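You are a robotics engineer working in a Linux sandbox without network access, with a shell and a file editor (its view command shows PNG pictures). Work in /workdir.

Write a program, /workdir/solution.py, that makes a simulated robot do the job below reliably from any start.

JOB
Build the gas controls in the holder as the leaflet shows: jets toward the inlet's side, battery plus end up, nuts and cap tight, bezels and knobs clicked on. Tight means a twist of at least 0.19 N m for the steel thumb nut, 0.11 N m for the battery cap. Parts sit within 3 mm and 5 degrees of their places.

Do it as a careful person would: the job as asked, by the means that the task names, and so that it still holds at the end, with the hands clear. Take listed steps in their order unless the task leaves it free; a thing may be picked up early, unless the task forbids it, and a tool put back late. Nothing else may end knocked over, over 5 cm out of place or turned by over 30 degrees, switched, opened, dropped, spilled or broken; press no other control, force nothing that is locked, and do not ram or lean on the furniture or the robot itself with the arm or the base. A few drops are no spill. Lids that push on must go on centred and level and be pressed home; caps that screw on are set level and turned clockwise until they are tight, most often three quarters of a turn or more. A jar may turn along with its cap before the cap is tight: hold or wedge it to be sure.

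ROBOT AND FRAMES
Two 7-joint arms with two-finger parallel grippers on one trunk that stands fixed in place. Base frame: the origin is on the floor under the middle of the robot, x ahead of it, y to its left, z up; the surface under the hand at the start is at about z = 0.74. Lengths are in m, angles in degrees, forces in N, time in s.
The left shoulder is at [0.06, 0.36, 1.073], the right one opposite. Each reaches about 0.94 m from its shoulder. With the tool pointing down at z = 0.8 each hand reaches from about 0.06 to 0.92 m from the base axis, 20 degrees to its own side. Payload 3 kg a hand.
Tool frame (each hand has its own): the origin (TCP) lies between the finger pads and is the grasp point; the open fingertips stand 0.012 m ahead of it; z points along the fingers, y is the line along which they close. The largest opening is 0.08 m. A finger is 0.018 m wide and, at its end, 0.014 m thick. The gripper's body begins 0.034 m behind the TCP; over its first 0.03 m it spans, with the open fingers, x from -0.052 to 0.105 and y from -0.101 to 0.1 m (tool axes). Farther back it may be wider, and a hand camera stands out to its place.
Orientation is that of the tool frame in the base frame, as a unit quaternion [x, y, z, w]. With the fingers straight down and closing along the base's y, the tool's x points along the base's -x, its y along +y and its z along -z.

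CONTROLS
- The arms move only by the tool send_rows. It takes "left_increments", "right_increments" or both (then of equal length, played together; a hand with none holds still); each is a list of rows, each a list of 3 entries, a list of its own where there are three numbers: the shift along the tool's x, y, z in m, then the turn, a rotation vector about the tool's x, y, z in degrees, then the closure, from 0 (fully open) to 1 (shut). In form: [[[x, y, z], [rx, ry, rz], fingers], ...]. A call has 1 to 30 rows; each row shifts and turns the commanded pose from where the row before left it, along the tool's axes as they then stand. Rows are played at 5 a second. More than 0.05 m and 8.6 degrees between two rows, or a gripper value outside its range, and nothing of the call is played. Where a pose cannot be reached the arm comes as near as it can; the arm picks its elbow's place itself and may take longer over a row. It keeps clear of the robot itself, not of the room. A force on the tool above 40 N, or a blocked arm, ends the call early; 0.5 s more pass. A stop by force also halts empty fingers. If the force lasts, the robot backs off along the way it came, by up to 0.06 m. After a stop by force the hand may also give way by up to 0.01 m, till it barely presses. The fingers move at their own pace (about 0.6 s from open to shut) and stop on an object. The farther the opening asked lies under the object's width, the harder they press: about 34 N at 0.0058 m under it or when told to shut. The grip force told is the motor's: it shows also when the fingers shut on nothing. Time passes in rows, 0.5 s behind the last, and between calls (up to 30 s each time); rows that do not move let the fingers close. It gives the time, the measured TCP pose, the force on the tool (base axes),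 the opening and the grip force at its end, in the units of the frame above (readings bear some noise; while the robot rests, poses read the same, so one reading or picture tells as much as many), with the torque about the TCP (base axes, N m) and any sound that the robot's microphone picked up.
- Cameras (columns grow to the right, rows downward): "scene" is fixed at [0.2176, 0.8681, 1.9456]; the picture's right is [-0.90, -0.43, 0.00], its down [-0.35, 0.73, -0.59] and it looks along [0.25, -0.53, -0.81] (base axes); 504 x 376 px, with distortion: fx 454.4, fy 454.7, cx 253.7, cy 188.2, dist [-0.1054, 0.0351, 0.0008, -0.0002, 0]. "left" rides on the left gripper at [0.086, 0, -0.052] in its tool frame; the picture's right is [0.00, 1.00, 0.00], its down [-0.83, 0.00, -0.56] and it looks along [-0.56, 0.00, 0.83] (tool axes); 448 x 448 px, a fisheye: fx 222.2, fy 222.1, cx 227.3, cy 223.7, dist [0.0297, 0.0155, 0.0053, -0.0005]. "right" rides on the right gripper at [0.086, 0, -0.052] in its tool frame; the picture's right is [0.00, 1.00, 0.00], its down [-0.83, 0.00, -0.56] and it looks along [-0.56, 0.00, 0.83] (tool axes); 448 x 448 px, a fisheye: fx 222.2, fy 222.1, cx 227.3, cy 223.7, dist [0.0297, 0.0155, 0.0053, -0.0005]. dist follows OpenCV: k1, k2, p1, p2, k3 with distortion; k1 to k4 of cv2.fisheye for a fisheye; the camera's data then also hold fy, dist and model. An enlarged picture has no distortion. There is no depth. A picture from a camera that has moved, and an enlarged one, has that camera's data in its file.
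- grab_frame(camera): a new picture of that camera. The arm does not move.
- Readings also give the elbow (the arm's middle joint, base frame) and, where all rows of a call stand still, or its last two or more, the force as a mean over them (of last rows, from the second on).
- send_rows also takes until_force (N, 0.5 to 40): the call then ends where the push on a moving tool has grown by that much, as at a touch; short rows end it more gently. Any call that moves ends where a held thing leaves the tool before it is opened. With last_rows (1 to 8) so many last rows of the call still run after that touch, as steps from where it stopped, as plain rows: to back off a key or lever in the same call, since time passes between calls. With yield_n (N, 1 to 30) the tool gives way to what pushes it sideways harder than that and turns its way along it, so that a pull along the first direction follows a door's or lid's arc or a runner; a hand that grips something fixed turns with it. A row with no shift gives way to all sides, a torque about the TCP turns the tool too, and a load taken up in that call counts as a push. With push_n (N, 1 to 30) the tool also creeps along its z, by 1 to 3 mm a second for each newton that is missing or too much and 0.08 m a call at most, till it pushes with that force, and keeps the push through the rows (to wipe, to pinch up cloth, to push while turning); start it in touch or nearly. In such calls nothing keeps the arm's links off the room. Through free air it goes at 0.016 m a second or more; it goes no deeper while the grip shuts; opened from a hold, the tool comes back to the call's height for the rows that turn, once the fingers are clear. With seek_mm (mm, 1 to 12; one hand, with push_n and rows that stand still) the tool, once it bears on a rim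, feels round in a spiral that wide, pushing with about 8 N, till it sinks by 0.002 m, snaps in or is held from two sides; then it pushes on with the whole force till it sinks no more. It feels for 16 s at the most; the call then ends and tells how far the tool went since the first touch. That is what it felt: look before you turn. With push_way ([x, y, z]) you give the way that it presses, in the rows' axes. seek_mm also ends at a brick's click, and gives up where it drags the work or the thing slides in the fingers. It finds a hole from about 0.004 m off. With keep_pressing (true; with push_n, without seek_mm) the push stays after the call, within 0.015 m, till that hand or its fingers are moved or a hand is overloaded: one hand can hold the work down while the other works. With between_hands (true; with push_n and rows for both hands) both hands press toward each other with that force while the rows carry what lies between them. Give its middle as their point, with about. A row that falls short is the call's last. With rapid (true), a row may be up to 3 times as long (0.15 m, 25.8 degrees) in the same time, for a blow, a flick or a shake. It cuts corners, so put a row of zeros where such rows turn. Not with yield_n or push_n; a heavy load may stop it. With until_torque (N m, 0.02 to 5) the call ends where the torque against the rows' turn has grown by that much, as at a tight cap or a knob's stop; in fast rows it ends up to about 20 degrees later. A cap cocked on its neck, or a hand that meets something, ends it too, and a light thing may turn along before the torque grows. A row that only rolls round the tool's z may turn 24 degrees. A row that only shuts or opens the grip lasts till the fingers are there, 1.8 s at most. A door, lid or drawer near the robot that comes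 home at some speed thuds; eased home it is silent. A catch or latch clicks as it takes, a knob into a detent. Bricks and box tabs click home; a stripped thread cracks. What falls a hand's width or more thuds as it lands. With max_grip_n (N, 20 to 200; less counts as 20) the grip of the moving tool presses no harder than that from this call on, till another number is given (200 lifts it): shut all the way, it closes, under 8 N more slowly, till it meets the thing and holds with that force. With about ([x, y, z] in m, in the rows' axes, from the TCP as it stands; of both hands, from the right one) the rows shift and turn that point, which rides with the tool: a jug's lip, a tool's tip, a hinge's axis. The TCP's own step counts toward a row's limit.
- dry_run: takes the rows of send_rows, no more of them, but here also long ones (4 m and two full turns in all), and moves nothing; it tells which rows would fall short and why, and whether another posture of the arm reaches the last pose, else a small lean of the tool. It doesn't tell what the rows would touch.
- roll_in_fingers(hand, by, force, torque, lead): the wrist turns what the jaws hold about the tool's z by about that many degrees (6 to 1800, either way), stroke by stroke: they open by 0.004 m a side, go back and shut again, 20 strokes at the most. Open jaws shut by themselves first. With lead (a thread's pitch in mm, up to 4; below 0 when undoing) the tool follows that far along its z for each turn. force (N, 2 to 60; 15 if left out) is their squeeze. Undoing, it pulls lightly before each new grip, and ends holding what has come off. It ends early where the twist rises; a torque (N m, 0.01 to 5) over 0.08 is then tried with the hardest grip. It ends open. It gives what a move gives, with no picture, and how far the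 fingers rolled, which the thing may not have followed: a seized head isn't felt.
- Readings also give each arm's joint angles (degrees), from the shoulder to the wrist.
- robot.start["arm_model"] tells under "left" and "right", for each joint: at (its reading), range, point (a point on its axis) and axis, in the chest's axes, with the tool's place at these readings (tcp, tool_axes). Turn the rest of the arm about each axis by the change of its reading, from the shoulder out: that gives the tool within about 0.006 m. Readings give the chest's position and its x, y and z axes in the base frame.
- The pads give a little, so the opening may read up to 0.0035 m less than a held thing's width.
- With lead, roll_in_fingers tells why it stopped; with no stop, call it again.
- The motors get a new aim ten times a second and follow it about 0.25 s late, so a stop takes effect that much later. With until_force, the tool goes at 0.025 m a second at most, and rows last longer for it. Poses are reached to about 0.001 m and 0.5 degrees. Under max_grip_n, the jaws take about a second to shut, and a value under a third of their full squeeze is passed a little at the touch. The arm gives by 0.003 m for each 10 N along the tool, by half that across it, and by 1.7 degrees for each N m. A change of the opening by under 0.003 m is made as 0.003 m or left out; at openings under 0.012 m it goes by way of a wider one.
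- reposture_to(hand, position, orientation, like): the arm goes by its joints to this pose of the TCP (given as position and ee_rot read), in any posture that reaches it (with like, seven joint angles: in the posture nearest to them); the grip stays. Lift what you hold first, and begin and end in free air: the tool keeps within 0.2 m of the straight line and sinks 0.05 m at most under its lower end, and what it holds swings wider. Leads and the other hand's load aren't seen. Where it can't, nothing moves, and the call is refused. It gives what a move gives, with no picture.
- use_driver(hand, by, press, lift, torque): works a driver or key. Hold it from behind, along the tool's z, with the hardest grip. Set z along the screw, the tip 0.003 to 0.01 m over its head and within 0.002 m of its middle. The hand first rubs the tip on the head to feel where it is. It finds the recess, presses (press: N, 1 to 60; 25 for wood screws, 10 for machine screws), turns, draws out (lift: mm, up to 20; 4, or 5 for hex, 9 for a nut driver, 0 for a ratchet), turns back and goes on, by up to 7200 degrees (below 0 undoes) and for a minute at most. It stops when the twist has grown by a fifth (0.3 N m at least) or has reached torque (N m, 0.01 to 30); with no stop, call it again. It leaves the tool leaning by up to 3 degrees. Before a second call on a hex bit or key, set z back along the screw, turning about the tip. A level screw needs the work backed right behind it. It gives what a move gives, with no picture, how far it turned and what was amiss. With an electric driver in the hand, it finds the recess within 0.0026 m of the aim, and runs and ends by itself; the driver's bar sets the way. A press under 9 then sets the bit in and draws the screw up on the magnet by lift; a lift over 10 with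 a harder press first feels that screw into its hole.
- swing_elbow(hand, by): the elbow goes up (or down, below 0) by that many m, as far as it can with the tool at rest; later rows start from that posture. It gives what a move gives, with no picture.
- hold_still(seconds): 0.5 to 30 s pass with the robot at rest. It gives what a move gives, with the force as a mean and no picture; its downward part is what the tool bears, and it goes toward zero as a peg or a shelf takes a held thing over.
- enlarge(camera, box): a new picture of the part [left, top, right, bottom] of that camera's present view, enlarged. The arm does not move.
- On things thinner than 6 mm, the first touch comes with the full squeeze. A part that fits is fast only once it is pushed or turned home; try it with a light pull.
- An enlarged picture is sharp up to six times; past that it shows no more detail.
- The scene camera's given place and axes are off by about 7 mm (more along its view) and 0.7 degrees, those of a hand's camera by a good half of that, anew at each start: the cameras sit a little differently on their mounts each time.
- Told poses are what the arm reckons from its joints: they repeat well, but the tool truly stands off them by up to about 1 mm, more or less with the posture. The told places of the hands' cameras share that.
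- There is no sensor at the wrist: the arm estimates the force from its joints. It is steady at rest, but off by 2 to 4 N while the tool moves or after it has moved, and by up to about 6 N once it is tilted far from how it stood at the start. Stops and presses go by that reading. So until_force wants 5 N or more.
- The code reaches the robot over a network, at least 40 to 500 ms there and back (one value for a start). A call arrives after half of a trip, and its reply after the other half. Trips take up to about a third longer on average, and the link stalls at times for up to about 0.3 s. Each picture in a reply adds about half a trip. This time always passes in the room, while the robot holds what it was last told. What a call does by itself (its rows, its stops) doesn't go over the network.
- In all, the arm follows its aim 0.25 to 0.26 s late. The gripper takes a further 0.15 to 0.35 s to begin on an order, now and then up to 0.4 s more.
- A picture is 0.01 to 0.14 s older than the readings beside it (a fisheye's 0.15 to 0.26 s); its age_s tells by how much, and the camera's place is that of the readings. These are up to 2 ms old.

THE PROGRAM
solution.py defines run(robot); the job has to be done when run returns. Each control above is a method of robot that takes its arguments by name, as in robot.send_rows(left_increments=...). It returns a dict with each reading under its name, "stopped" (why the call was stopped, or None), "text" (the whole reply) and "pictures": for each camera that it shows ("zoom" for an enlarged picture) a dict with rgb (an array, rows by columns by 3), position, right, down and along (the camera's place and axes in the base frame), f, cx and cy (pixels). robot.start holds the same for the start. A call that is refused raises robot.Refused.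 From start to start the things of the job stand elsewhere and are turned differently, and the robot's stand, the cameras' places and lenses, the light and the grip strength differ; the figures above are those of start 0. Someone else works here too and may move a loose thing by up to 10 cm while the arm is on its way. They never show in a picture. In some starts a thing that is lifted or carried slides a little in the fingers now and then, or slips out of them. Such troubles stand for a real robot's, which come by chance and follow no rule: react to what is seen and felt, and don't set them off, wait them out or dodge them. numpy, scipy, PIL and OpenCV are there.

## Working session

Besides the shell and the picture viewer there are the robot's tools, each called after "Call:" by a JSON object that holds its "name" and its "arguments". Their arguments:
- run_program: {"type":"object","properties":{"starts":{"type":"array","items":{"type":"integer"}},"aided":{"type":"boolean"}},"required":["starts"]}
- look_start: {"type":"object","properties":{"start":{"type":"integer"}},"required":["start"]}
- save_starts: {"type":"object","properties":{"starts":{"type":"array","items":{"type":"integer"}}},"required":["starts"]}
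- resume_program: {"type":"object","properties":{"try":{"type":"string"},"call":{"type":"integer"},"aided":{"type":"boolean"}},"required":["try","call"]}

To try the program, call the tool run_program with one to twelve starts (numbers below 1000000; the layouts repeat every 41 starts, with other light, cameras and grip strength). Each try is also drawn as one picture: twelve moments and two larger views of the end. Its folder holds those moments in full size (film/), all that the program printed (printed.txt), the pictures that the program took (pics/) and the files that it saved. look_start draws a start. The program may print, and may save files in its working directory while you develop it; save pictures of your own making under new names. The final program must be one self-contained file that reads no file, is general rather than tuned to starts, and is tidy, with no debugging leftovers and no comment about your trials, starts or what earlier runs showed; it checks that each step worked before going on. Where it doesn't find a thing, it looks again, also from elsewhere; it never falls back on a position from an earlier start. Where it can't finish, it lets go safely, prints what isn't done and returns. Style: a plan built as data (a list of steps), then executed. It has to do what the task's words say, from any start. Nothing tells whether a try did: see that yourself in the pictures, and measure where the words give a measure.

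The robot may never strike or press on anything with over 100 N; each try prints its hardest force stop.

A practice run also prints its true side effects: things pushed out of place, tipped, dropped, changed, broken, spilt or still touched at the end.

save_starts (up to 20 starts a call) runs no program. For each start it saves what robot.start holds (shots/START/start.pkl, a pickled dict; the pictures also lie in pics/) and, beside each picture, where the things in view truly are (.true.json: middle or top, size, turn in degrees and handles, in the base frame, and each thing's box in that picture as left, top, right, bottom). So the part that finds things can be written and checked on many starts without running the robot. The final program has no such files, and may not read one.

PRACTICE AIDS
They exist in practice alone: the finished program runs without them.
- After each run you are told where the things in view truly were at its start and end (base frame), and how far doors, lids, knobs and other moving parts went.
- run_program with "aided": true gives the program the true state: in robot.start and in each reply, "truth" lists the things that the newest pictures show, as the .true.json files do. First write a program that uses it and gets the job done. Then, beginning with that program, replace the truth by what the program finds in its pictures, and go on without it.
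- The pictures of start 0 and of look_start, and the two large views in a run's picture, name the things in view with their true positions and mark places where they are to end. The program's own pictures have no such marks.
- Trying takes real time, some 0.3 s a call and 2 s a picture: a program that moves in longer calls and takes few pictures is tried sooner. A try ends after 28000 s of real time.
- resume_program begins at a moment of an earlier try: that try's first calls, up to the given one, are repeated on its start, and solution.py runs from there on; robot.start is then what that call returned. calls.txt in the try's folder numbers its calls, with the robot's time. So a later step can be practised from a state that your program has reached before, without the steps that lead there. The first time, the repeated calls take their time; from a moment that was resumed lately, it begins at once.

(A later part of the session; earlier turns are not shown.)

View /workdir/v/a.png

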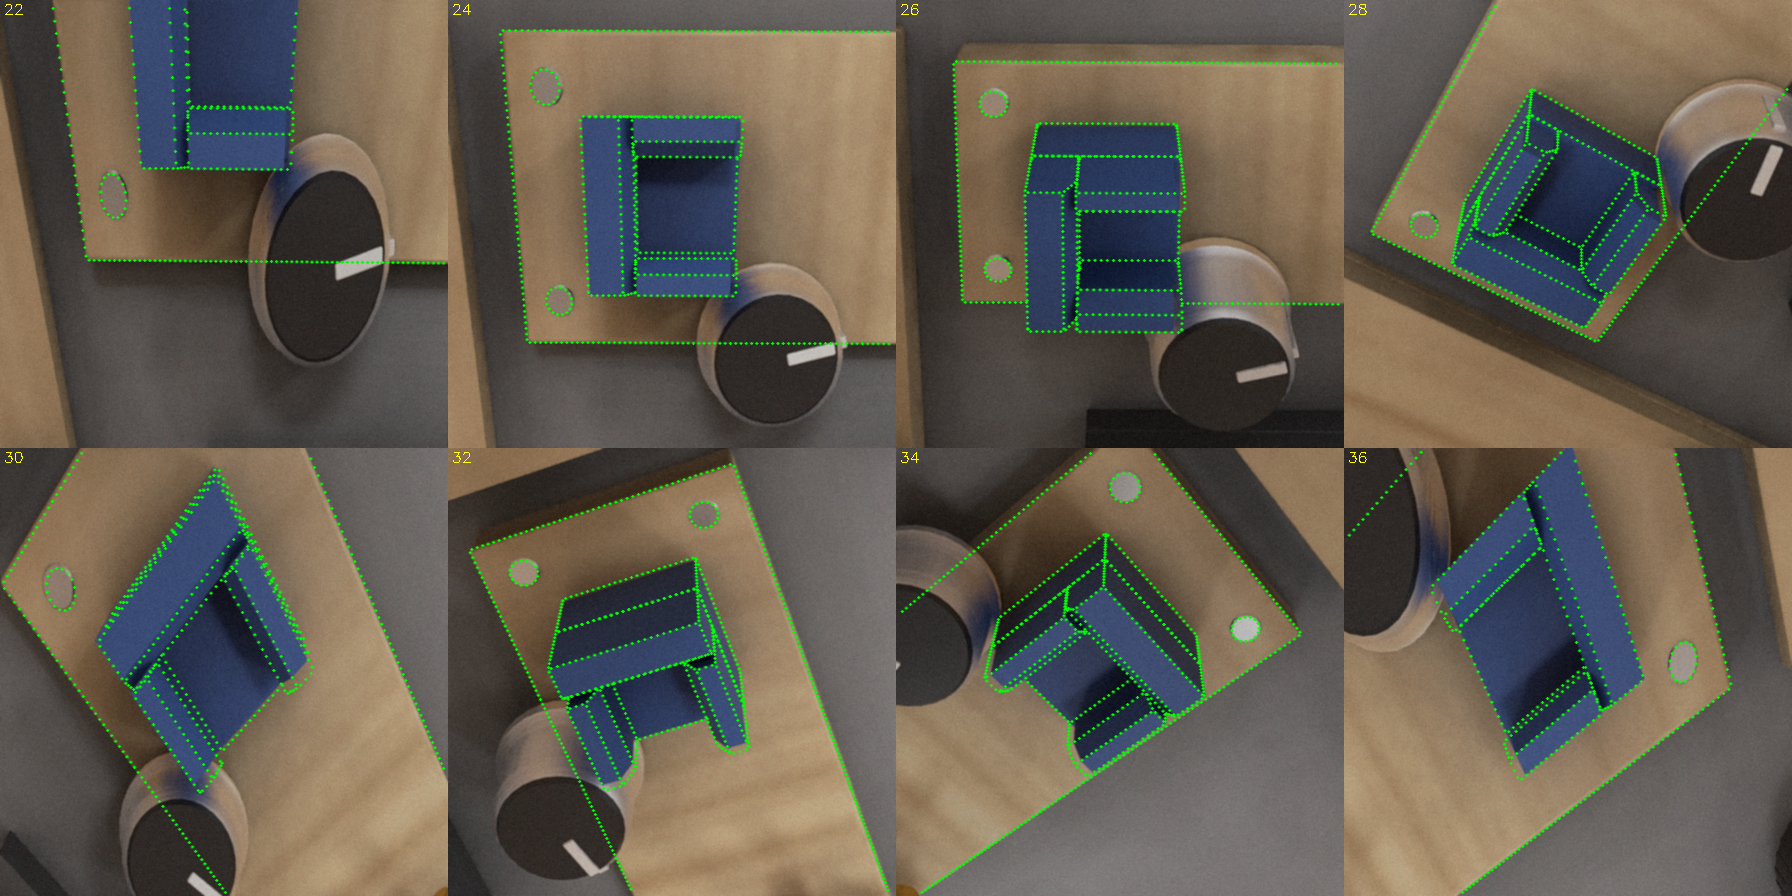

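```bash
cd /workdir && wc -l src/*.py dev/*.py && cat build mkgo && cat src/00*.py src/10_geometry.py
```

```text
   213 src/10_geometry.py
   195 src/20_models.py
   208 src/30_vision.py
   168 src/35_search.py
   196 src/40_arm.py
   313 src/50_planning.py
   144 src/60_bench.py
   119 src/70_skills.py
   192 src/80_build.py
     2 dev/_cfg.py
    11 dev/c1.py
    28 dev/c2.py
    16 dev/c3.py
    20 dev/c4.py
    15 dev/c5.py
    64 dev/cad.py
    34 dev/cal0.py
    18 dev/collect.py
    17 dev/e1.py
    37 dev/e2.py
    33 dev/e3.py
    33 dev/e4.py
    31 dev/e5.py
    15 dev/fake.py
     4 dev/fix.py
    10 dev/g1.py
    16 dev/g2.py
    10 dev/g3.py
     9 dev/g4.py
    14 dev/g5.py
    18 dev/go.py
    19 dev/ide.py
    19 dev/idt.py
     8 dev/lg.py
    49 dev/lib0.py
    16 dev/m1.py
     4 dev/mk.py
    43 dev/par.py
    50 dev/rec.py
    40 dev/refine.py
     8 dev/s1.py
    18 dev/sets.py
    16 dev/sv.py
    12 dev/t1.py
    31 dev/t2.py
    31 dev/t3.py
    25 dev/t4.py
    11 dev/t5.py
    13 dev/t6.py
    51 dev/trace.py
    22 dev/x1.py
    10 dev/x2.py
    18 dev/x3.py
    38 dev/xlib.py
  2755 total
#!/bin/bash
cd /workdir; cat src/*.py "$@" > solution.py; python3 -m py_compile solution.py && wc -l solution.py
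#!/bin/bash
# mkgo [RESUME tuple] [UPTO] [MORE]
cd /workdir; echo -e "\nRESUME = ${1:-None}; UPTO = ${2:-99}; MORE = ${3:-0}" > dev/_cfg.py; ./build dev/rec.py dev/trace.py dev/_cfg.py dev/go.py
from dataclasses import dataclass
from functools import cached_property
from itertools import islice, product

import cv2
import numpy as np
from numpy.lib.stride_tricks import sliding_window_view
from scipy import ndimage
from scipy.spatial import ConvexHull
from scipy.spatial.transform import Rotation

MM = 0.001
UP = np.array([0.0, 0.0, 1.0])
TABLE = 0.74
HANDS = ("left", "right")
EVERY_WAY, ON_LEVEL, SHIFTS = (0, 1, 2, 3, 4, 5), (0, 1, 5), (0, 1, 2)


# ---------------------------------------------------------------- poses (4 x 4 matrices)

def pose(position=(0, 0, 0), rotation=None):
    t = np.eye(4)
    t[:3, 3] = position
    if rotation is not None:
        t[:3, :3] = rotation
    return t


def shift(x=0.0, y=0.0, z=0.0):
    return pose((x, y, z))


def turn(axis, degrees):
    """A turn about "x", "y", "z" or a unit vector."""
    axis = np.eye(3)["xyz".index(axis)] if isinstance(axis, str) else np.asarray(axis, float)
    return pose(rotation=cv2.Rodrigues(axis * np.radians(degrees))[0])


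def inverse(t):
    return pose(-t[:3, :3].T @ t[:3, 3], t[:3, :3].T)


def apply(t, points):
    return np.asarray(points, float) @ t[:3, :3].T + t[:3, 3]


def unit(v):
    v = np.asarray(v, float)
    return v / np.maximum(np.linalg.norm(v, axis=-1, keepdims=True), 1e-12)


def rotation_vector(matrix):
    return Rotation.from_matrix(matrix[:3, :3]).as_rotvec()


def angle_between(a, b):
    return float(np.degrees(np.arccos(np.clip(unit(a) @ unit(b), -1, 1))))


def swing(a, b):
    """The least turn that takes direction a to direction b."""
    axis = np.cross(a, b)
    if np.linalg.norm(axis) < 1e-9:
        axis = np.cross(a, (0.6, 0.8, 0.1))
    return turn(unit(axis), angle_between(a, b))


def about(point, rotation):
    return pose(point) @ rotation @ pose(-np.asarray(point))


def heading(v):
    return float(np.degrees(np.arctan2(v[1], v[0])))


def wrap(degrees):
    return (degrees + 180.0) % 360.0 - 180.0


def distance(a, b):
    return float(np.linalg.norm(a[:3, 3] - b[:3, 3]))


# ---------------------------------------------------------------- shapes

class Shape:
    """Convex solids that hide and collide, and the edges that a camera sees. Sizes are given in mm."""

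    def __init__(self, paint, spacing=1.0, grain=2.5):
        self.colour, self.spacing, self.grain = paint, spacing, grain
        self.solids, self.cones, self.paints = [], [], []
        self.points, self.tangents, self.skin, self.dabs, self.facing = np.zeros((5, 0, 3))

    def paint(self, colour):
        self.colour = colour
        return self

    def solid(self, corners):
        """Add a convex solid, with points all over its skin, and dabs of its paint well inside its faces."""
        hull = ConvexHull(np.asarray(corners, float) * MM)
        corners, faces, grain = hull.points[hull.vertices], hull.points[hull.simplices], self.grain * MM
        self.solids.append((corners, np.unique(hull.equations.round(6), axis=0)))
        skin = [corners]
        for a, b, c in faces:
            n = int(np.ceil(np.linalg.norm([a - b, b - c, c - a], axis=1).max() / grain))
            i, j = np.triu_indices(n + 1)
            skin.append(a + np.outer(j / n, b - a) + np.outer(i / n, c - b))
        skin = np.vstack(skin)
        self.skin = np.vstack([self.skin, skin[np.unique(np.floor(skin / grain), axis=0, return_index=True)[1]]])
        areas = np.cumsum(np.linalg.norm(np.cross(faces[:, 1] - faces[:, 0], faces[:, 2] - faces[:, 0]), axis=1))
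        count = int(np.clip(hull.area / grain ** 2 / 2, 8, 150))
        chosen = np.searchsorted(areas, (np.arange(count) + 0.5) / count * areas[-1])
        shares = np.random.default_rng(0).dirichlet((3, 3, 3), count)
        self.dabs = np.vstack([self.dabs, (shares[..., None] * faces[chosen]).sum(1)])
        self.facing = np.vstack([self.facing, hull.equations[chosen, :3]])
        self.paints += [self.colour] * count
        return self

    def edge(self, points, tangents):
        self.points = np.vstack([self.points, points * MM])
        self.tangents = np.vstack([self.tangents, unit(tangents)])
        return self

    def line(self, *corners):
        for a, b in zip(np.array(corners[:-1], float), np.array(corners[1:], float)):
            n = max(1, round(np.linalg.norm(b - a) / self.spacing))
            self.edge(a + np.outer((np.arange(n) + 0.5) / n, b - a), np.tile(b - a, (n, 1)))
        return self

    def ring(self, radius, z, frame=np.eye(4), arc=(0, 360)):
        n = max(16, round(np.radians(arc[1] - arc[0]) * radius / self.spacing))
        a = np.radians(arc[0] + (np.arange(n) + 0.5) / n * (arc[1] - arc[0]))
        points = np.c_[radius * np.cos(a), radius * np.sin(a), np.full(n, z)]
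        return self.edge(apply(frame, points), np.c_[-np.sin(a), np.cos(a), 0 * a] @ frame[:3, :3].T)

    def prism(self, outline, axis, low, high, edges=True):
        """A convex outline drawn out along axis 0, 1 or 2."""
        ends = [np.insert(np.array(outline, float), axis, level, axis=1) for level in (low, high)]
        if edges:
            for end in ends:
                self.line(*end, end[0])
            for a, b in zip(*ends):
                self.line(a, b)
        return self.solid(np.vstack(ends))

    def box(self, x, y, z, edges=True):
        return self.prism([(x[0], y[0]), (x[1], y[0]), (x[1], y[1]), (x[0], y[1])], 2, *z, edges)

    def lathe(self, profile, frame=np.eye(4), rings=None):
        """A convex solid of revolution from (radius, z) pairs; rings lists the pairs that show as edges."""
        a = np.radians(np.arange(0, 360, 18))
        self.solid(apply(frame, [(r * c, r * s, z) for r, z in profile for c, s in zip(np.cos(a), np.sin(a))]))
        for i in range(len(profile)) if rings is None else rings:
            self.ring(*profile[i], frame)
        return self.flanks(profile, frame)

    def flanks(self, profile, frame=np.eye(4), arc=180):
        """A surface of revolution whose outline shows; it runs arc degrees to each side of the x axis."""
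        for (r0, z0), (r1, z1) in zip(profile, profile[1:]):
            n = int(abs(z1 - z0) / self.spacing)
            for k in (np.arange(n) + 0.5) / max(n, 1):
                centre = apply(frame, (0, 0, z0 + k * (z1 - z0))) * MM
                radius, slope = (r0 + k * (r1 - r0)) * MM, (r1 - r0) / (z1 - z0)
                self.cones.append([*centre, *frame[:3, 2], radius, slope, np.cos(np.radians(arc))])
        return self

    def done(self):
        most = max(len(planes) for _, planes in self.solids)
        self.planes = np.array([np.vstack([p] + [p[:1]] * (most - len(p))) for _, p in self.solids])
        self.corners = np.vstack([corners for corners, _ in self.solids])
        self.cones = np.array(self.cones).reshape(-1, 9)
        self.paints = np.array(self.paints)
        self.low, self.high = self.corners.min(0), self.corners.max(0)
        self.middle = (self.low + self.high) / 2
        self.radius = np.linalg.norm(self.corners - self.middle, axis=1).max()
        return self

    def depth(self, points):
        """About how far each point lies outside the shape (below zero inside)."""
        return (self.planes[..., :3] @ points.T + self.planes[..., 3:]).max(1).min(0)

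    def hides(self, points, eye, margin=-0.15 * MM):
        """Which points can't be seen from eye, if the shape is larger by margin."""
        ahead = points - eye
        along = np.clip(ahead @ (self.middle - eye) / (ahead ** 2).sum(1), 0, 1)
        if np.linalg.norm(eye + along[:, None] * ahead - self.middle, axis=1).min(initial=9) > self.radius + margin:
            return np.zeros(len(points), bool)
        start = (self.planes[..., :3] @ points.T + self.planes[..., 3:] - margin).astype(np.float32)
        end = (self.planes[..., :3] @ eye + self.planes[..., 3] - margin).astype(np.float32)[..., None]
        with np.errstate(divide="ignore", invalid="ignore"):
            crossing = start / (start - end)
        enter = np.where(start > 0, np.where(end > 0, 2, crossing), 0).max(1)
        leave = np.where(end > 0, np.where(start > 0, -1, crossing), 1).min(1)
        return (enter < leave).any(0)

    def edges_from(self, eye, every=1):
        """The points and tangents of the edges and outlines that are seen from eye."""
        points, tangents = [self.points[::every]], [self.tangents[::every]]
        if len(self.cones):
            cones = self.cones[::every]
            centre, axis, radius, slope = cones[:, :3], cones[:, 3:6], cones[:, 6:7], cones[:, 7:8]
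            height = ((eye - centre) * axis).sum(1, keepdims=True)
            out = eye - centre - height * axis
            cos = (radius + slope * height) / np.maximum(np.linalg.norm(out, axis=1, keepdims=True), 1e-9)
            sin = np.sqrt(1 - np.clip(cos, -1, 1) ** 2)
            for side in (-1, 1):
                spoke = cos * unit(out) + side * sin * np.cross(axis, unit(out))
                seen = (np.abs(cos[:, 0]) < 0.98) & (spoke[:, 0] >= cones[:, 8])
                points.append((centre + radius * spoke)[seen])
                tangents.append(unit(axis + slope * spoke)[seen])
        points, tangents = np.vstack(points), np.vstack(tangents)
        seen = ~self.hides(points, eye) & (np.abs((tangents * unit(eye - points)).sum(1)) < 0.97)
        return points[seen], tangents[seen]cat: 'src/00*.py': No such file or directory
```

```bash
cd /workdir && cat src/20_models.py
```

```text
# ---------------------------------------------------------------- the parts, each standing as it is built in
# x runs along the holder away from the inlet's end, y points to the inlet's side.

STUDS = (-160, 160)
PORTS = (-105, -25, 55)
TUBE = 114
SEAT = 166


def holder_shape():
    shape = Shape("wood", 1.5, 6).box((-205, 205), (-35, 35), (0, 12), False)
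    shape.line((205, 35, 12), (205, -35, 12), (-205, -35, 12), (-205, 35, 12), (205, 35, 12))
    shape.box((-162, -115), (23, 33), (11, 12), False).paint("blue")
    for end in (-1, 1):
        shape.box((end * 148.2, end * 184), (-18, 18), (12, 27.4))
        wall = [(172.6, 27.4), (184, 27.4), (184, 42.5), (175.6, 42.5), (172.6, 38)]
        shape.prism([(end * x, z) for x, z in wall], 1, -18, 18)
        for side in (-1, 1):
            wall = [(10.4, 27.4), (18, 27.4), (18, 42.5), (13.4, 42.5), (10.4, 38)]
            shape.prism([(side * y, z) for y, z in wall], 0, end * 148.2, end * 172.6)
            shape.ring(3.5, 13.4, shift(end * 195, side * 24))
    return shape.done()


def board_shape(length, width, pegs=()):
    x, y = length / 2, width / 2
    shape = Shape("wood", 3, 12).box((-x, x), (-y, y), (0, 14), False)
    shape.line((x, y, 14), (x, -y, 14), (-x, -y, 14), (-x, y, 14), (x, y, 14))
    for peg in pegs:
        shape.lathe([(2.5, 14), (2.5, 28)], shift(*peg), rings=())
    return shape.done()


def leaflet_shape():
    shape = Shape("white", 3, 20).prism([(0, 0), (135, 265), (270, 0)], 0, -210, 210, False)
    return shape.line((-210, 45, 88), (-210, 0, 0), (210, 0, 0), (210, 45, 88)).done()


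def manifold_shape():
    shape = Shape("dark", 1.5, 4).box((-172, 172), (-10, 10), (0, 20)).paint("steel")
    for x in STUDS:
        shape.lathe([(3, 20), (3, 55.5), (2.9, 67), (2, 68)], shift(x), rings=(0, 1, 3))
    for x in PORTS:
        shape.ring(4.4, 20, shift(x))
    inlet = shift(-136, 0, 10) @ turn("x", -90)
    shape.paint("brass").lathe([(7.6, 10), (7.6, 18)], inlet)
    return shape.lathe([(5.7, 18), (5.7, 32.5), (4.2, 34)], inlet, rings=(0, 2)).done()


def strip_shape():
    shape = Shape("steel", 1.5, 5).box((-178, 178), (-29, 29), (18.6, 20.6), False)
    shape.line((178, 29, 20.6), (178, -29, 20.6), (-178, -29, 20.6), (-178, 29, 20.6), (178, 29, 20.6))
    for y in (-29, 29):
        shape.box((-178, 178), (y, y * 27 / 29), (0, 18.6), False)
        shape.line((178, y, 20.6), (178, y, 0), (-178, y, 0), (-178, y, 20.6))
    for x, radius in [(x, 3.8) for x in STUDS] + [(x, 13) for x in PORTS]:
        shape.ring(radius, 20.6, shift(x))
    return shape.paint("black").lathe([(11, 20.6), (11, 44.6)], shift(TUBE)).ring(7.5, 44.6, shift(TUBE)).done()


def valve_shape():
    shape = Shape("brass").box((-11.7, 11.7), (-14.3, 14.3), (0.4, 19.6))
    for side in (-1, 1):
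        cheek = [(10.45, 0), (14.6, 0), (14.6, -14), (12.4, -14), (10.45, -11.4)]
        shape.prism([(side * y, z) for y, z in cheek], 0, -12, 12)
    jet = shift(0, 0, 9) @ turn("x", -90)
    shape.lathe([(3.85, 14.6), (3.85, 30.7)], jet).lathe([(4.5, 30.7), (4.5, 36.5), (2.8, 38.5)], jet, rings=(0, 2))
    shape.lathe([(2.9, -10), (3.9, -9), (3.9, 0)], rings=(0, 2))
    round_side = [(4 * np.cos(a), 4 * np.sin(a)) for a in np.radians(np.linspace(-128.7, 128.7, 13))]
    shape.prism(round_side, 2, 27.7, 62.5, False).flanks([(4, 28), (4, 62)], arc=128)
    shape.ring(3, 63, arc=(-120, 120)).line((-1.5, -2.6, 63), (-1.5, 2.6, 63))
    shape.line((-2.5, -3.1, 28), (-2.5, -3.1, 62), (-2.5, 3.1, 62), (-2.5, 3.1, 28))
    return shape.paint("steel").lathe([(9.4, 20), (9.4, 27.7)]).done()


def spacer_shape():
    return Shape("white").lathe([(7.1, 0), (7.45, 0.3), (7.45, 35.7), (7.1, 36)], rings=(1, 2)).ring(3.45, 36).ring(3.45, 0).done()


def nut_shape():
    shape = Shape("steel").lathe([(11.2, 4), (12.1, 4.6), (12.1, 14.15), (11.6, 15)], rings=(1, 2, 3))
    return shape.lathe([(7.6, 0), (7.6, 4)]).ring(3.3, 15).ring(3.8, 0).done()


def battery_shape():
    shape = Shape("teal").lathe([(6.6, 0), (7.1, 1.5), (7.1, 37)], rings=(1, 2))
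    shape.paint("copper").lathe([(7.1, 37), (7.1, 48.3)], rings=(1,))
    return shape.paint("steel").lathe([(2.6, 48.3), (2.6, 50.4)], rings=(1,)).done()


def cap_shape():
    shape = Shape("black").lathe([(14.8, 0.2), (14.8, 22.15), (13.3, 23.65)], rings=(0, 1)).ring(11.5, 0.2)
    return shape.paint("red").lathe([(9, 23.65), (9, 24.65), (7.5, 26)], rings=(0, 1)).done()


def bezel_shape():
    shape = Shape("black").lathe([(23.95, 5.1), (24.2, 8.5), (21.4, 14)])
    return shape.lathe([(12.7, 0), (12.7, 5.1)], rings=(0,)).ring(8.9, 14).ring(8.9, 0).done()


def with_pointer(shape):
    """The knob's rib and the white line on its top."""
    shape.box((-18.8, -17), (-1.1, 1.1), (7, 23.6), False)
    shape.line((-18.8, 1.1, 7), (-18.8, 1.1, 23.6), (-18.8, -1.1, 23.6), (-18.8, -1.1, 7))
    return shape.line(*[(x, y, 27.3) for x, y in ((-14.7, 1.45), (-3, 1.45), (-3, -1.45), (-14.7, -1.45))])


def knob_shape():
    shape = Shape("steel").lathe([(19, 0), (20.1, 1.6), (20.1, 4.3), (18.3, 6)], rings=(1, 2)).ring(5.2, 0)
    with_pointer(shape.lathe([(18.3, 6), (17.5, 22.9), (15.9, 25.5)], rings=(1,)))
    return shape.paint("black").lathe([(15.9, 25.6), (15, 26.6)]).done()


POINTER = with_pointer(Shape("steel")).done()


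@dataclass(frozen=True)
class Grip:
    """The jaws close on the point (x, z in mm), across the part's y axis turned by one of the turns (None: by any)."""
    x: float
    z: float
    width: float
    turns: tuple = None
    cost: float = 0.0


@dataclass(frozen=True, eq=False)
class Kind:
    name: str
    shape: Shape
    count: int = 1
    grips: tuple = ()
    keyed: bool = True


ACROSS, ALONG = (0, 180), (90, 270)
HOLDER = Kind("holder", holder_shape())
PEG_BOARD = Kind("board with pegs", board_shape(200, 190, [(x, 57) for x in (-75, -25, 25, 75)]))
PLAIN_BOARD = Kind("plain board", board_shape(230, 210))
LEAFLET = Kind("leaflet", leaflet_shape())
MANIFOLD = Kind("manifold", manifold_shape(), 1, tuple(Grip(x, 11, 20, ACROSS, abs(x) / 20) for x in range(-60, 61, 15)))
STRIP = Kind("strip", strip_shape(), 1, (Grip(0, 11, 58, ACROSS), Grip(TUBE, 34, 22, ALONG, 3)))
VALVE = Kind("valve", valve_shape(), 3, (Grip(0.75, 42, 6.5, ALONG), Grip(0, 42, 8, ACROSS, 1), Grip(0.75, 52, 6.5, ALONG, 2),
                                         Grip(0, 52, 8, ACROSS, 3)))
SPACER = Kind("spacer", spacer_shape(), 2, (Grip(0, 25, 15), Grip(0, 31, 15, None, 1)), keyed=False)
NUT = Kind("nut", nut_shape(), 2, (Grip(0, 9.5, 24.5),), keyed=False)
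BATTERY = Kind("battery", battery_shape(), 1, (Grip(0, 42, 14.2), Grip(0, 35, 14.2, None, 1)), keyed=False)
CAP = Kind("cap", cap_shape(), 1, (Grip(0, 12, 30),), keyed=False)
BEZEL = Kind("bezel", bezel_shape(), 3, (Grip(0, 8.5, 48.6),), keyed=False)
KNOB = Kind("knob", knob_shape(), 3, (Grip(0, 15, 36.6),))
SMALL_PARTS = (VALVE, SPACER, NUT, BATTERY, CAP, BEZEL, KNOB)


@dataclass(eq=False)
class Thing:
    kind: Kind
    at: np.ndarray
    loose: bool = True

    @property
    def shape(self):
        return self.kind.shape

    @property
    def middle(self):
        return apply(self.at, self.shape.middle)

    @property
    def corners(self):
        return apply(self.at, self.shape.corners)

    @property
    def skin(self):
        return apply(self.at, self.shape.skin)

    @property
    def tilt(self):
        return angle_between(self.at[:3, 2], UP)


# ---------------------------------------------------------------- the gripper, in the tool's frame

FINGER = Shape("black", grain=3).box((-9, 9), (0, 14.5), (-9, 12), False).prism(
    [(8, -9), (16, -9), (27, -26), (27, -37), (8, -37)], 0, -10.5, 10.5, False).done()
PALM = Shape("white", grain=7).prism(
    [(-22, -32), (22, -32), (27, -42), (34, -100), (-34, -100), (-27, -42)], 1, -105, 105, False).done()
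WRIST = Shape("black", grain=6).box((-54, -26), (-17, 17), (-87, -41), False).box((66, 109), (-17, 17), (-87, -42), False)
WRIST.lathe([(48, -100), (85, -125), (85, -150)], rings=()).done()


def gripper(at, opening):
    """The pieces of a gripper that its camera sees, as (shape, pose) pairs."""
    return [(PALM, at)] + [(FINGER, at @ turn("z", side) @ shift(0, opening / 2)) for side in (0, 180)]
```

```bash
cd /workdir && cat src/30_vision.py
```

```text
# ---------------------------------------------------------------- pictures, and shapes fitted to their edges

# Ranges of brightness and of warmth, both against the table's grey.
PAINTS = {"black": ((0, 0.68), (-0.2, 0.3)), "dark": ((0, 0.95), (-0.2, 0.2)), "steel": ((0.45, 9), (-0.2, 0.42)),
          "white": ((0.6, 9), (-0.15, 0.25)), "wood": ((0.5, 9), (0.11, 0.45)), "brass": ((0, 9), (0.27, 1)),
          "copper": ((0, 9), (0.12, 1)), "red": ((0, 9), (0.35, 1)), "teal": ((0, 9), (-1, -0.06)),
          "blue": ((0.15, 9), (-1, -0.25))}
WIDTHS = (8, 5, 3, 2, 1.2, 0.7, 0.4, 0.25)


def sample(image, uv):
    """The image at the pixels uv (..., 2)."""
    flat = np.asarray(uv, np.float32).reshape(-1, 2)
    count = len(flat)
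    grid = np.resize(flat, (count // 1024 + 1, 1024, 2)) if count else np.zeros((1, 1, 2), np.float32)
    out = cv2.remap(image, grid, None, cv2.INTER_LINEAR, borderMode=cv2.BORDER_REPLICATE)
    return out.reshape(-1, *image.shape[2:])[:count].reshape(*np.shape(uv)[:-1], *image.shape[2:])


class View:
    """An enlarged picture with its camera's pose, the table's colour in it, and the (shape, pose) pairs that block it."""

    def __init__(self, picture, mount=np.eye(4), grey=(110, 110, 110), blockers=()):
        self.rgb = picture["rgb"]
        axes = Rotation.from_matrix(np.array([picture[k] for k in ("right", "down", "along")]).T).as_matrix()
        self.told = pose(picture["position"], axes)
        self.camera = self.told @ mount
        self.f, self.centre = picture["f"], np.array([picture["cx"], picture["cy"]])
        self.grey, self.blockers = np.array(grey), list(blockers)
        self.smooth = cv2.GaussianBlur(self.rgb.astype(np.float32), (0, 0), 1.0)
        self.dx = cv2.Scharr(self.smooth, -1, 1, 0, scale=1 / 32)
        self.dy = cv2.Scharr(self.smooth, -1, 0, 1, scale=1 / 32)
        self.noise = float(np.median(np.linalg.norm(self.dx[::3, ::3], axis=2)))

    @property
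    def eye(self):
        return self.camera[:3, 3]

    @property
    def tool(self):
        return self.told @ inverse(CAMERA)

    @property
    def scale(self):
        """About how many pixels a metre on the table takes."""
        return self.f / (self.eye[2] - TABLE)

    def project(self, points):
        local = (np.asarray(points) - self.eye) @ self.camera[:3, :3]
        return local[..., :2] / np.maximum(local[..., 2:], 1e-3) * self.f + self.centre

    def rays(self, uv):
        flat = (np.asarray(uv, float) - self.centre) / self.f
        return unit(np.concatenate([flat, np.ones_like(flat[..., :1])], -1) @ self.camera[:3, :3].T)

    def on_level(self, uv, z):
        rays = self.rays(uv)
        return self.eye + rays * (z - self.eye[2]) / rays[..., 2:]

    def shows(self, points, blockers=()):
        """Which points lie in the picture, and behind none of its own blockers and none of the things given."""
        uv = self.project(points)
        seen = ((uv > 3) & (uv < np.array(self.rgb.shape[1::-1]) - 4)).all(-1)
        for shape, at, margin in [(*b, 0.7 * MM) for b in self.blockers] + [(t.shape, t.at, -0.5 * MM) for t in blockers]:
            if seen.any():
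                back = inverse(at)
                seen[seen] = ~shape.hides(apply(back, points[seen]), apply(back, self.eye), margin)
        return seen

    def has_paint(self, uv, paint):
        colour = sample(self.smooth, uv) / self.grey
        warmth = (colour[..., 0] - colour[..., 2]) / (colour[..., 0] + colour[..., 2] + 0.05)
        (dim, bright), (cold, warm) = PAINTS[paint]
        return (colour.mean(-1) > dim) & (colour.mean(-1) < bright) & (warmth > cold) & (warmth < warm)

    @cached_property
    def edges(self):
        """The picture's edge pixels, their tangents, and their steepness."""
        xx, xy, yy = (self.dx ** 2).sum(2), (self.dx * self.dy).sum(2), (self.dy ** 2).sum(2)
        steepness = np.sqrt((xx + yy) / 2 + np.hypot((xx - yy) / 2, xy))
        v, u = np.nonzero(steepness > 1.5 * self.noise + 0.7)
        angle = np.arctan2(2 * xy[v, u], xx[v, u] - yy[v, u]) / 2
        uv, normal, here = np.c_[u, v], np.c_[np.cos(angle), np.sin(angle)], steepness[v, u]
        peak = (here > sample(steepness, uv + normal)) & (here >= sample(steepness, uv - normal))
        return uv[peak], normal[peak] @ [[0, 1], [-1, 0]], here[peak] - 1.5 * self.noise

    def outline(self, shape, at, every=1, blockers=()):
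        """The shape's visible edge points and their tangents, in the base frame."""
        points, tangents = shape.edges_from(apply(inverse(at), self.eye), every)
        points, tangents = apply(at, points), tangents @ at[:3, :3].T
        seen = self.shows(points, blockers)
        return points[seen], tangents[seen]

    def normals(self, points, tangents):
        """Pixels, edge normals in the picture, and the pixels along them that a shift of one metre gives."""
        local = (points - self.eye) @ self.camera[:3, :3]
        uv = local[:, :2] / local[:, 2:] * self.f + self.centre
        along = unit(self.project(points + 1e-4 * tangents) - uv)
        normal = np.c_[-along[:, 1], along[:, 0]]
        slope = np.c_[normal, -(normal * local[:, :2]).sum(1) / local[:, 2]] * self.f / local[:, 2:]
        return uv, normal, slope @ self.camera[:3, :3].T

    def nearest_edges(self, uv, normal, sigma):
        """How far along its normal each point is from an edge of the picture, and the trust in that."""
        steps = np.arange(-np.ceil(2.5 * sigma) - 1, np.ceil(2.5 * sigma) + 2)
        line = uv[:, None] + steps[:, None] * normal[:, None]
        dx, dy = sample(self.dx, line), sample(self.dy, line)
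        nx, ny = normal[:, :1, None].astype(np.float32), normal[:, 1:, None].astype(np.float32)
        across = np.sqrt(((dx * nx + dy * ny) ** 2).sum(2))
        aslant = ((dy * nx - dx * ny) ** 2).sum(2)[:, 1:-1]
        before, here, after = across[:, :-2], across[:, 1:-1], across[:, 2:]
        peak = (here > before) & (here >= after)
        where = steps[1:-1] + np.where(peak, (after - before) / (2 * (2 * here - before - after) + 1e-6), 0)
        clear = np.maximum(here - 1.5 * self.noise, 0)
        weight = peak * clear / (clear + 2.0) * (here ** 2 / (here ** 2 + aslant + 1e-6)) ** 4
        weight = weight * np.exp(-0.5 * (where / sigma) ** 2)
        total = weight.sum(1)
        return (weight * where).sum(1) / (total + 1e-9), np.minimum(total, weight.max(1) * 1.5)

    def misfit(self, points, tangents, width):
        """For edge points: the way in which the picture can move each, how far it would (m), and the trust in that."""
        uv, normal, slope = self.normals(points, tangents)
        scale = np.median(np.linalg.norm(slope, axis=1))
        offset, weight = self.nearest_edges(uv, normal, max(width * MM * scale, 1.0))
        return slope / scale, offset / scale, weight


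def nudge(step):
    """A small shift and turn, given as six numbers."""
    return pose(step[:3], cv2.Rodrigues(np.array(step[3:], float))[0])


def fit(shape, at, views, widths, free=EVERY_WAY, blockers=(), axes=np.eye(3), every=1):
    """Move a shape till its edges lie on those of the pictures; widths tells how far to look (mm), stage by stage.

    free lists the shifts (0 to 2) and turns (3 to 5) that may change, along the given axes.
    Gives the pose, and the share of the edges that were found.
    """
    free, support = list(free), 0.0
    damping = np.array([1.0] * 3 + [min(shape.radius, 0.015) ** 2] * 3)[free] * 0.002
    for width in widths:
        back = inverse(at)
        outlines = [(view, *view.outline(shape, at, every * (1 + (width > 1)), blockers)) for view in views]
        outlines = [(view, apply(back, p), t @ back[:3, :3].T) for view, p, t in outlines if len(p)]
        if not outlines:
            return at, 0.0
        for _ in range(3):
            centre = apply(at, shape.middle)
            points = [apply(at, p) for _, p, _ in outlines]
            misfits = [view.misfit(p, t @ at[:3, :3].T, width) for p, (view, _, t) in zip(points, outlines)]
            ways, offsets, weights = map(np.concatenate, zip(*misfits))
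            rows = np.c_[ways @ axes, np.cross(np.vstack(points) - centre, ways) @ axes][:, free]
            step = np.zeros(6)
            step[free] = np.linalg.solve(rows.T * weights @ rows + np.diag(damping * (weights.sum() + 1)),
                                         rows.T * weights @ offsets)
            at = about(centre, nudge([*axes @ step[:3], *axes @ step[3:]])) @ at
            support = float(weights.mean())
    return at, support


def refit(shape, at, views, free=EVERY_WAY, blockers=(), axes=np.eye(3), widest=3):
    """Fit a shape that is about in place to close pictures: the best of fits that look ever farther for its edges."""
    fits = []
    for widths in (WIDTHS[first:] for first, width in enumerate(WIDTHS[:-1]) if width <= widest):
        shifted, _ = fit(shape, at, views, widths[:2], [way for way in free if way in SHIFTS], blockers, axes)
        fits.append(fit(shape, shifted, views, widths[len(widths) > 3:], free, blockers, axes))
    return max(fits, key=lambda found: found[1])


def fit_mount(shape, at, views):
    """How a camera sits on its mount, from pictures of a level, fixed shape. Gives that, the pose and the support."""
    mount, support = np.eye(4), 0.0
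    for width in np.repeat((4, 3, 2, 1.5, 1, 0.7, 0.5, 0.35, 0.25), 3):
        rows, offsets, weights = [], [], []
        for view in views:
            view.camera = view.told @ mount
            points, tangents = view.outline(shape, at)
            if len(points):
                ways, offset, weight = view.misfit(points, tangents, width)
                axes = view.camera[:3, :3]
                rows.append(np.c_[ways, np.cross(points - at[:3, 3], ways)[:, 2],
                                  -ways @ axes, -np.cross(points - view.eye, ways) @ axes])
                offsets.append(offset)
                weights.append(weight)
        if not rows:
            break
        rows, offsets, weights = np.vstack(rows), np.concatenate(offsets), np.concatenate(weights)
        damping = np.diag([1, 1, 1, 0.01, 1, 1, 1, 0.04, 0.04, 0.04])
        step = np.linalg.solve(rows.T * weights @ rows + damping, rows.T * weights @ offsets)
        at = about(at[:3, 3], nudge([*step[:3], 0, 0, step[3]])) @ at
        mount, support = mount @ nudge(step[4:]), float(weights.mean())
    return mount, at, support


def likeness(shape, at, views, blockers=()):
    """How well the pictures' colours agree with the shape's paints, from 0 to 1."""
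    agree = {}
    for view in views:
        eye = apply(inverse(at), view.eye)
        seen = ((unit(eye - shape.dabs) * shape.facing).sum(1) > 0.3) & ~shape.hides(shape.dabs, eye)
        seen[seen] = view.shows(apply(at, shape.dabs[seen]), blockers)
        for paint in np.unique(shape.paints[seen]):
            uv = view.project(apply(at, shape.dabs[seen & (shape.paints == paint)]))
            agree.setdefault(paint, []).extend(view.has_paint(uv, paint))
    weights = [min(len(dabs), 25) for dabs in agree.values()]
    return float(np.average([np.mean(dabs) for dabs in agree.values()], weights=weights)) if agree else 0.0
```

```bash
cd /workdir && cat src/35_search.py
```

```text
# ---------------------------------------------------------------- finding things whose pose isn't known

DIRECTIONS = 8


def edge_cells(points, tangents, centre, cell):
    """The direction, row and column of level edges in a grid whose cell (0, 0) lies at centre."""
    direction = np.round(np.arctan2(tangents[:, 1], tangents[:, 0]) / np.pi * DIRECTIONS).astype(int) % DIRECTIONS
    return direction, *np.round((points[:, :2] - centre[:2]) / cell).astype(int).T


def fresh_edges(view, things):
    """The view's edges that belong to none of the things."""
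    known = np.zeros(view.rgb.shape[:2], np.uint8)
    for shape, at in [(thing.shape, thing.at) for thing in things] + view.blockers:
        for corners, _ in shape.solids:
            if (apply(inverse(view.camera) @ at, corners)[:, 2] > 0.005).all():
                hull = cv2.convexHull(np.clip(view.project(apply(at, corners)), -9999, 9999).astype(np.int32))
                is_board = shape.paints[0] == "wood" and np.ptp(corners[:, 0]) > 0.15
                cv2.drawContours(known, [hull], 0, 1, 1 if is_board else -1)
        u, v = view.project(view.outline(shape, at)[0]).astype(int).T
        known[v, u] = 1
    uv, tangents, steepness = view.edges
    away = cv2.distanceTransform(1 - known, cv2.DIST_L2, 3)[uv[:, 1], uv[:, 0]] > 2 + 1.5 * MM * view.scale
    return uv[away], tangents[away], steepness[away]


def edge_grid(views, things, centre, cell, half):
    """For each direction, how near the cells of a level grid round centre are to such a fresh edge."""
    grid = np.zeros((DIRECTIONS, 2 * half + 1, 2 * half + 1), np.float32)
    for view in views:
        uv, tangents, steepness = fresh_edges(view, things)
        points = view.on_level(uv, centre[2])
        direction, i, j = edge_cells(points, view.on_level(uv + tangents, centre[2]) - points, centre, cell)
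        inside = (np.abs(i) <= half) & (np.abs(j) <= half)
        np.maximum.at(grid, (direction[inside], i[inside] + half, j[inside] + half), (steepness / (steepness + 3))[inside])
    grid = np.maximum(grid, 0.7 * np.maximum(np.roll(grid, 1, 0), np.roll(grid, -1, 0)))
    grid = np.maximum(grid, 0.8 * ndimage.maximum_filter(grid, (1, 3, 3)))
    return grid - ndimage.gaussian_filter(grid.mean(0), 2)


def correlate(grid, cells, reach):
    """How well edge cells lie on the grid's edges, summed, for each shift by up to reach cells."""
    direction, i, j = cells
    windows = sliding_window_view(grid, (2 * reach + 1, 2 * reach + 1), axis=(1, 2))
    half = windows.shape[1] // 2
    inside = (np.abs(i) <= half) & (np.abs(j) <= half)
    return windows[direction[inside], i[inside] + half, j[inside] + half].sum(0)


@dataclass
class Match:
    thing: Thing
    support: float = 0.0
    likeness: float = 0.0
    length: float = 0.0

    @property
    def good(self):
        return self.support > 0.36 and self.likeness > 0.55

    @property
    def score(self):
        return (self.support - 0.2) * self.likeness * self.length ** 0.25


def judge(kind, at, views, blockers, widths, free=EVERY_WAY):
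    """Fit a kind from a guess, and tell how well it explains the pictures."""
    at, support = fit(kind.shape, at, views, widths, free, blockers, every=2)
    if kind is KNOB:
        spins = [at @ turn("z", spin) for spin in range(0, 360, 8)]
        at = max(spins, key=lambda spun: found_length(POINTER, spun, views, 0.6, [Thing(kind, spun), *blockers]))
        at, support = fit(kind.shape, at, views, (0.8, widths[-1]), free, blockers, every=2)
    length = kind.shape.spacing * sum(len(view.outline(kind.shape, at, 1, blockers)[0]) for view in views)
    return Match(Thing(kind, at), support, likeness(kind.shape, at, views, blockers), length)


def found_length(shape, at, views, width, blockers):
    outlines = [(view, *view.outline(shape, at, 1, blockers)) for view in views]
    return sum((view.misfit(p, t, width)[2] - 0.2).sum() for view, p, t in outlines if len(p))


def find_flat(kind, level, guess, reach, turns, views, blockers):
    """Look for a large thing on the table by the edges of its face at level, near a guess and turned from it."""
    shape, cell = kind.shape, 3 * MM
    face = np.flatnonzero(np.abs(shape.points[:, 2] - level) < 2 * MM)
    face = face[::max(1, len(face) // 120)]
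    centre, reach = guess[:3, 3] + level * UP, int(reach / cell)
    grid = edge_grid(views, blockers, centre, cell, reach + int(np.linalg.norm(shape.points[face], axis=1).max() / cell) + 2)
    guesses = []
    for at in [guess @ turn("z", by) for by in turns]:
        scores = correlate(grid, edge_cells(apply(at, shape.points[face]), shape.tangents[face] @ at[:3, :3].T, centre, cell), reach)
        for i, j in peaks(scores, 3, 4):
            guesses.append((scores[i, j], shift((i - reach) * cell, (j - reach) * cell) @ at))
    guesses = [at for _, at in sorted(guesses, key=lambda g: -g[0])[:40]]
    guesses = sorted(guesses, key=lambda at: -likeness(shape, at, views))[:3] + guesses[:3]
    return max((judge(kind, at, views, blockers, (4, 2, 1), ON_LEVEL) for at in guesses), key=lambda match: match.score)


def peaks(scores, count, apart):
    """The places of the highest scores that lie apart."""
    scores, places = scores.copy(), []
    for _ in range(count):
        i, j = np.unravel_index(scores.argmax(), scores.shape)
        places.append((i, j))
        scores[max(i - apart, 0):i + apart + 1, max(j - apart, 0):j + apart + 1] = -np.inf
    return places


def attitudes(kind):
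    """The ways in which a small part may be lying."""
    if kind is VALVE:
        rests = [np.eye(4), turn("y", 90), turn("y", -90), turn("x", 90), turn("x", -41)]
        return [turn("z", spin) @ rest for rest in rests for spin in range(0, 360, 15)]
    tilts = np.arange(0, 91 if kind is SPACER else 181, 22.5)
    return [turn("z", spin) @ turn("y", tilt) for tilt in tilts
            for spin in np.linspace(0, 360, max(1, round(16 * np.sin(np.radians(tilt)))), endpoint=False)]


def identify(spot, kinds, views, things):
    """Which of the kinds lies at a spot that the first view shows, and how. Gives the best match."""
    cell, reach = 1.3 * MM, 24
    things = [t for t in things if t.shape.depth(apply(inverse(t.at), spot[None]))[0] < 0.09]
    grids = [edge_grid([view], things, spot, cell, reach + 60) for view in views]
    column = spot + np.outer(np.arange(0, 0.12, 3 * MM), UP)
    top = max([np.flatnonzero(t.shape.depth(apply(inverse(t.at), column)) < 0.02).max(initial=0) for t in things], default=0)
    rises = np.arange(0, max(top, 1) * 3 * MM + MM, 3 * MM)
    slants = [(view.eye - spot)[:2] / (view.eye - spot)[2] for view in views]
    matches = []
    for kind in kinds:
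        guesses = []
        for attitude in attitudes(kind):
            at = pose(spot - apply(attitude, kind.shape.middle)) @ attitude
            at[2, 3] += TABLE - apply(at, kind.shape.corners)[:, 2].min()
            scores, count = 0.0, 1
            for view, grid, slant in zip(views, grids, slants):
                points, tangents = kind.shape.edges_from(apply(inverse(at), view.eye), 3)
                level = view.on_level(view.project(apply(at, points)), spot[2])
                onward = view.on_level(view.project(apply(at, points + 0.1 * MM * tangents)), spot[2])
                seen = correlate(grid, edge_cells(level, onward - level, spot, cell), reach)
                scores = scores + np.array([np.roll(seen, np.round(rise * (slant - slants[0]) / cell).astype(int), (0, 1))
                                            for rise in rises])
                count += len(points)
            k, i, j = np.unravel_index(scores.argmax(), scores.shape)
            by = (np.array([i, j]) - reach) * cell + rises[k] * slants[0]
            guesses.append((scores.max() / count, shift(*by, rises[k]) @ at))
        guesses = [at for _, at in sorted(guesses, key=lambda g: -g[0])[:12]]
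        rough = [at for at in guesses if likeness(kind.shape, at, views, things) > 0.45][:5]
        rough = sorted((fit(kind.shape, at, views, (2, 1.2, 0.6), blockers=things, every=2) for at in rough), key=lambda f: -f[1])
        matches += [judge(kind, at, views, things, (0.6, 0.35)) for at, _ in rough[:2]]
    return max(matches, key=lambda match: match.score, default=None)


def unexplained(view, things, holder, least):
    """The spots on the holder's table where the view has fresh edges that run in all directions."""
    uv, tangents, steepness = fresh_edges(view, things)
    contrast = (steepness / (sample(view.smooth, uv).mean(1) + 30)) ** 2
    x, y, _ = apply(inverse(holder), view.on_level(uv, TABLE + 0.012)).T
    weights = contrast / (contrast + 0.04 ** 2) * ((np.abs(x) < 0.585) & (y > -0.32) & (y < 0.42)) * view.scale * MM
    spread = np.zeros(view.rgb.shape, np.float32)
    spread[uv[:, 1], uv[:, 0]] = weights[:, None] * tangents[:, (0, 0, 1)] * tangents[:, (0, 1, 1)]
    xx, xy, yy = cv2.split(cv2.GaussianBlur(spread, (0, 0), 0.015 * view.scale, borderType=cv2.BORDER_CONSTANT))
    density = (xx + yy) / 2 - np.hypot((xx - yy) / 2, xy)
    density[density < ndimage.maximum_filter(density, 5)] = 0
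    places = [(u, v) for v, u in peaks(density, 12, int(0.02 * view.scale)) if density[v, u] > least]
    return [view.on_level(place, TABLE + 0.012) for place in places]
```

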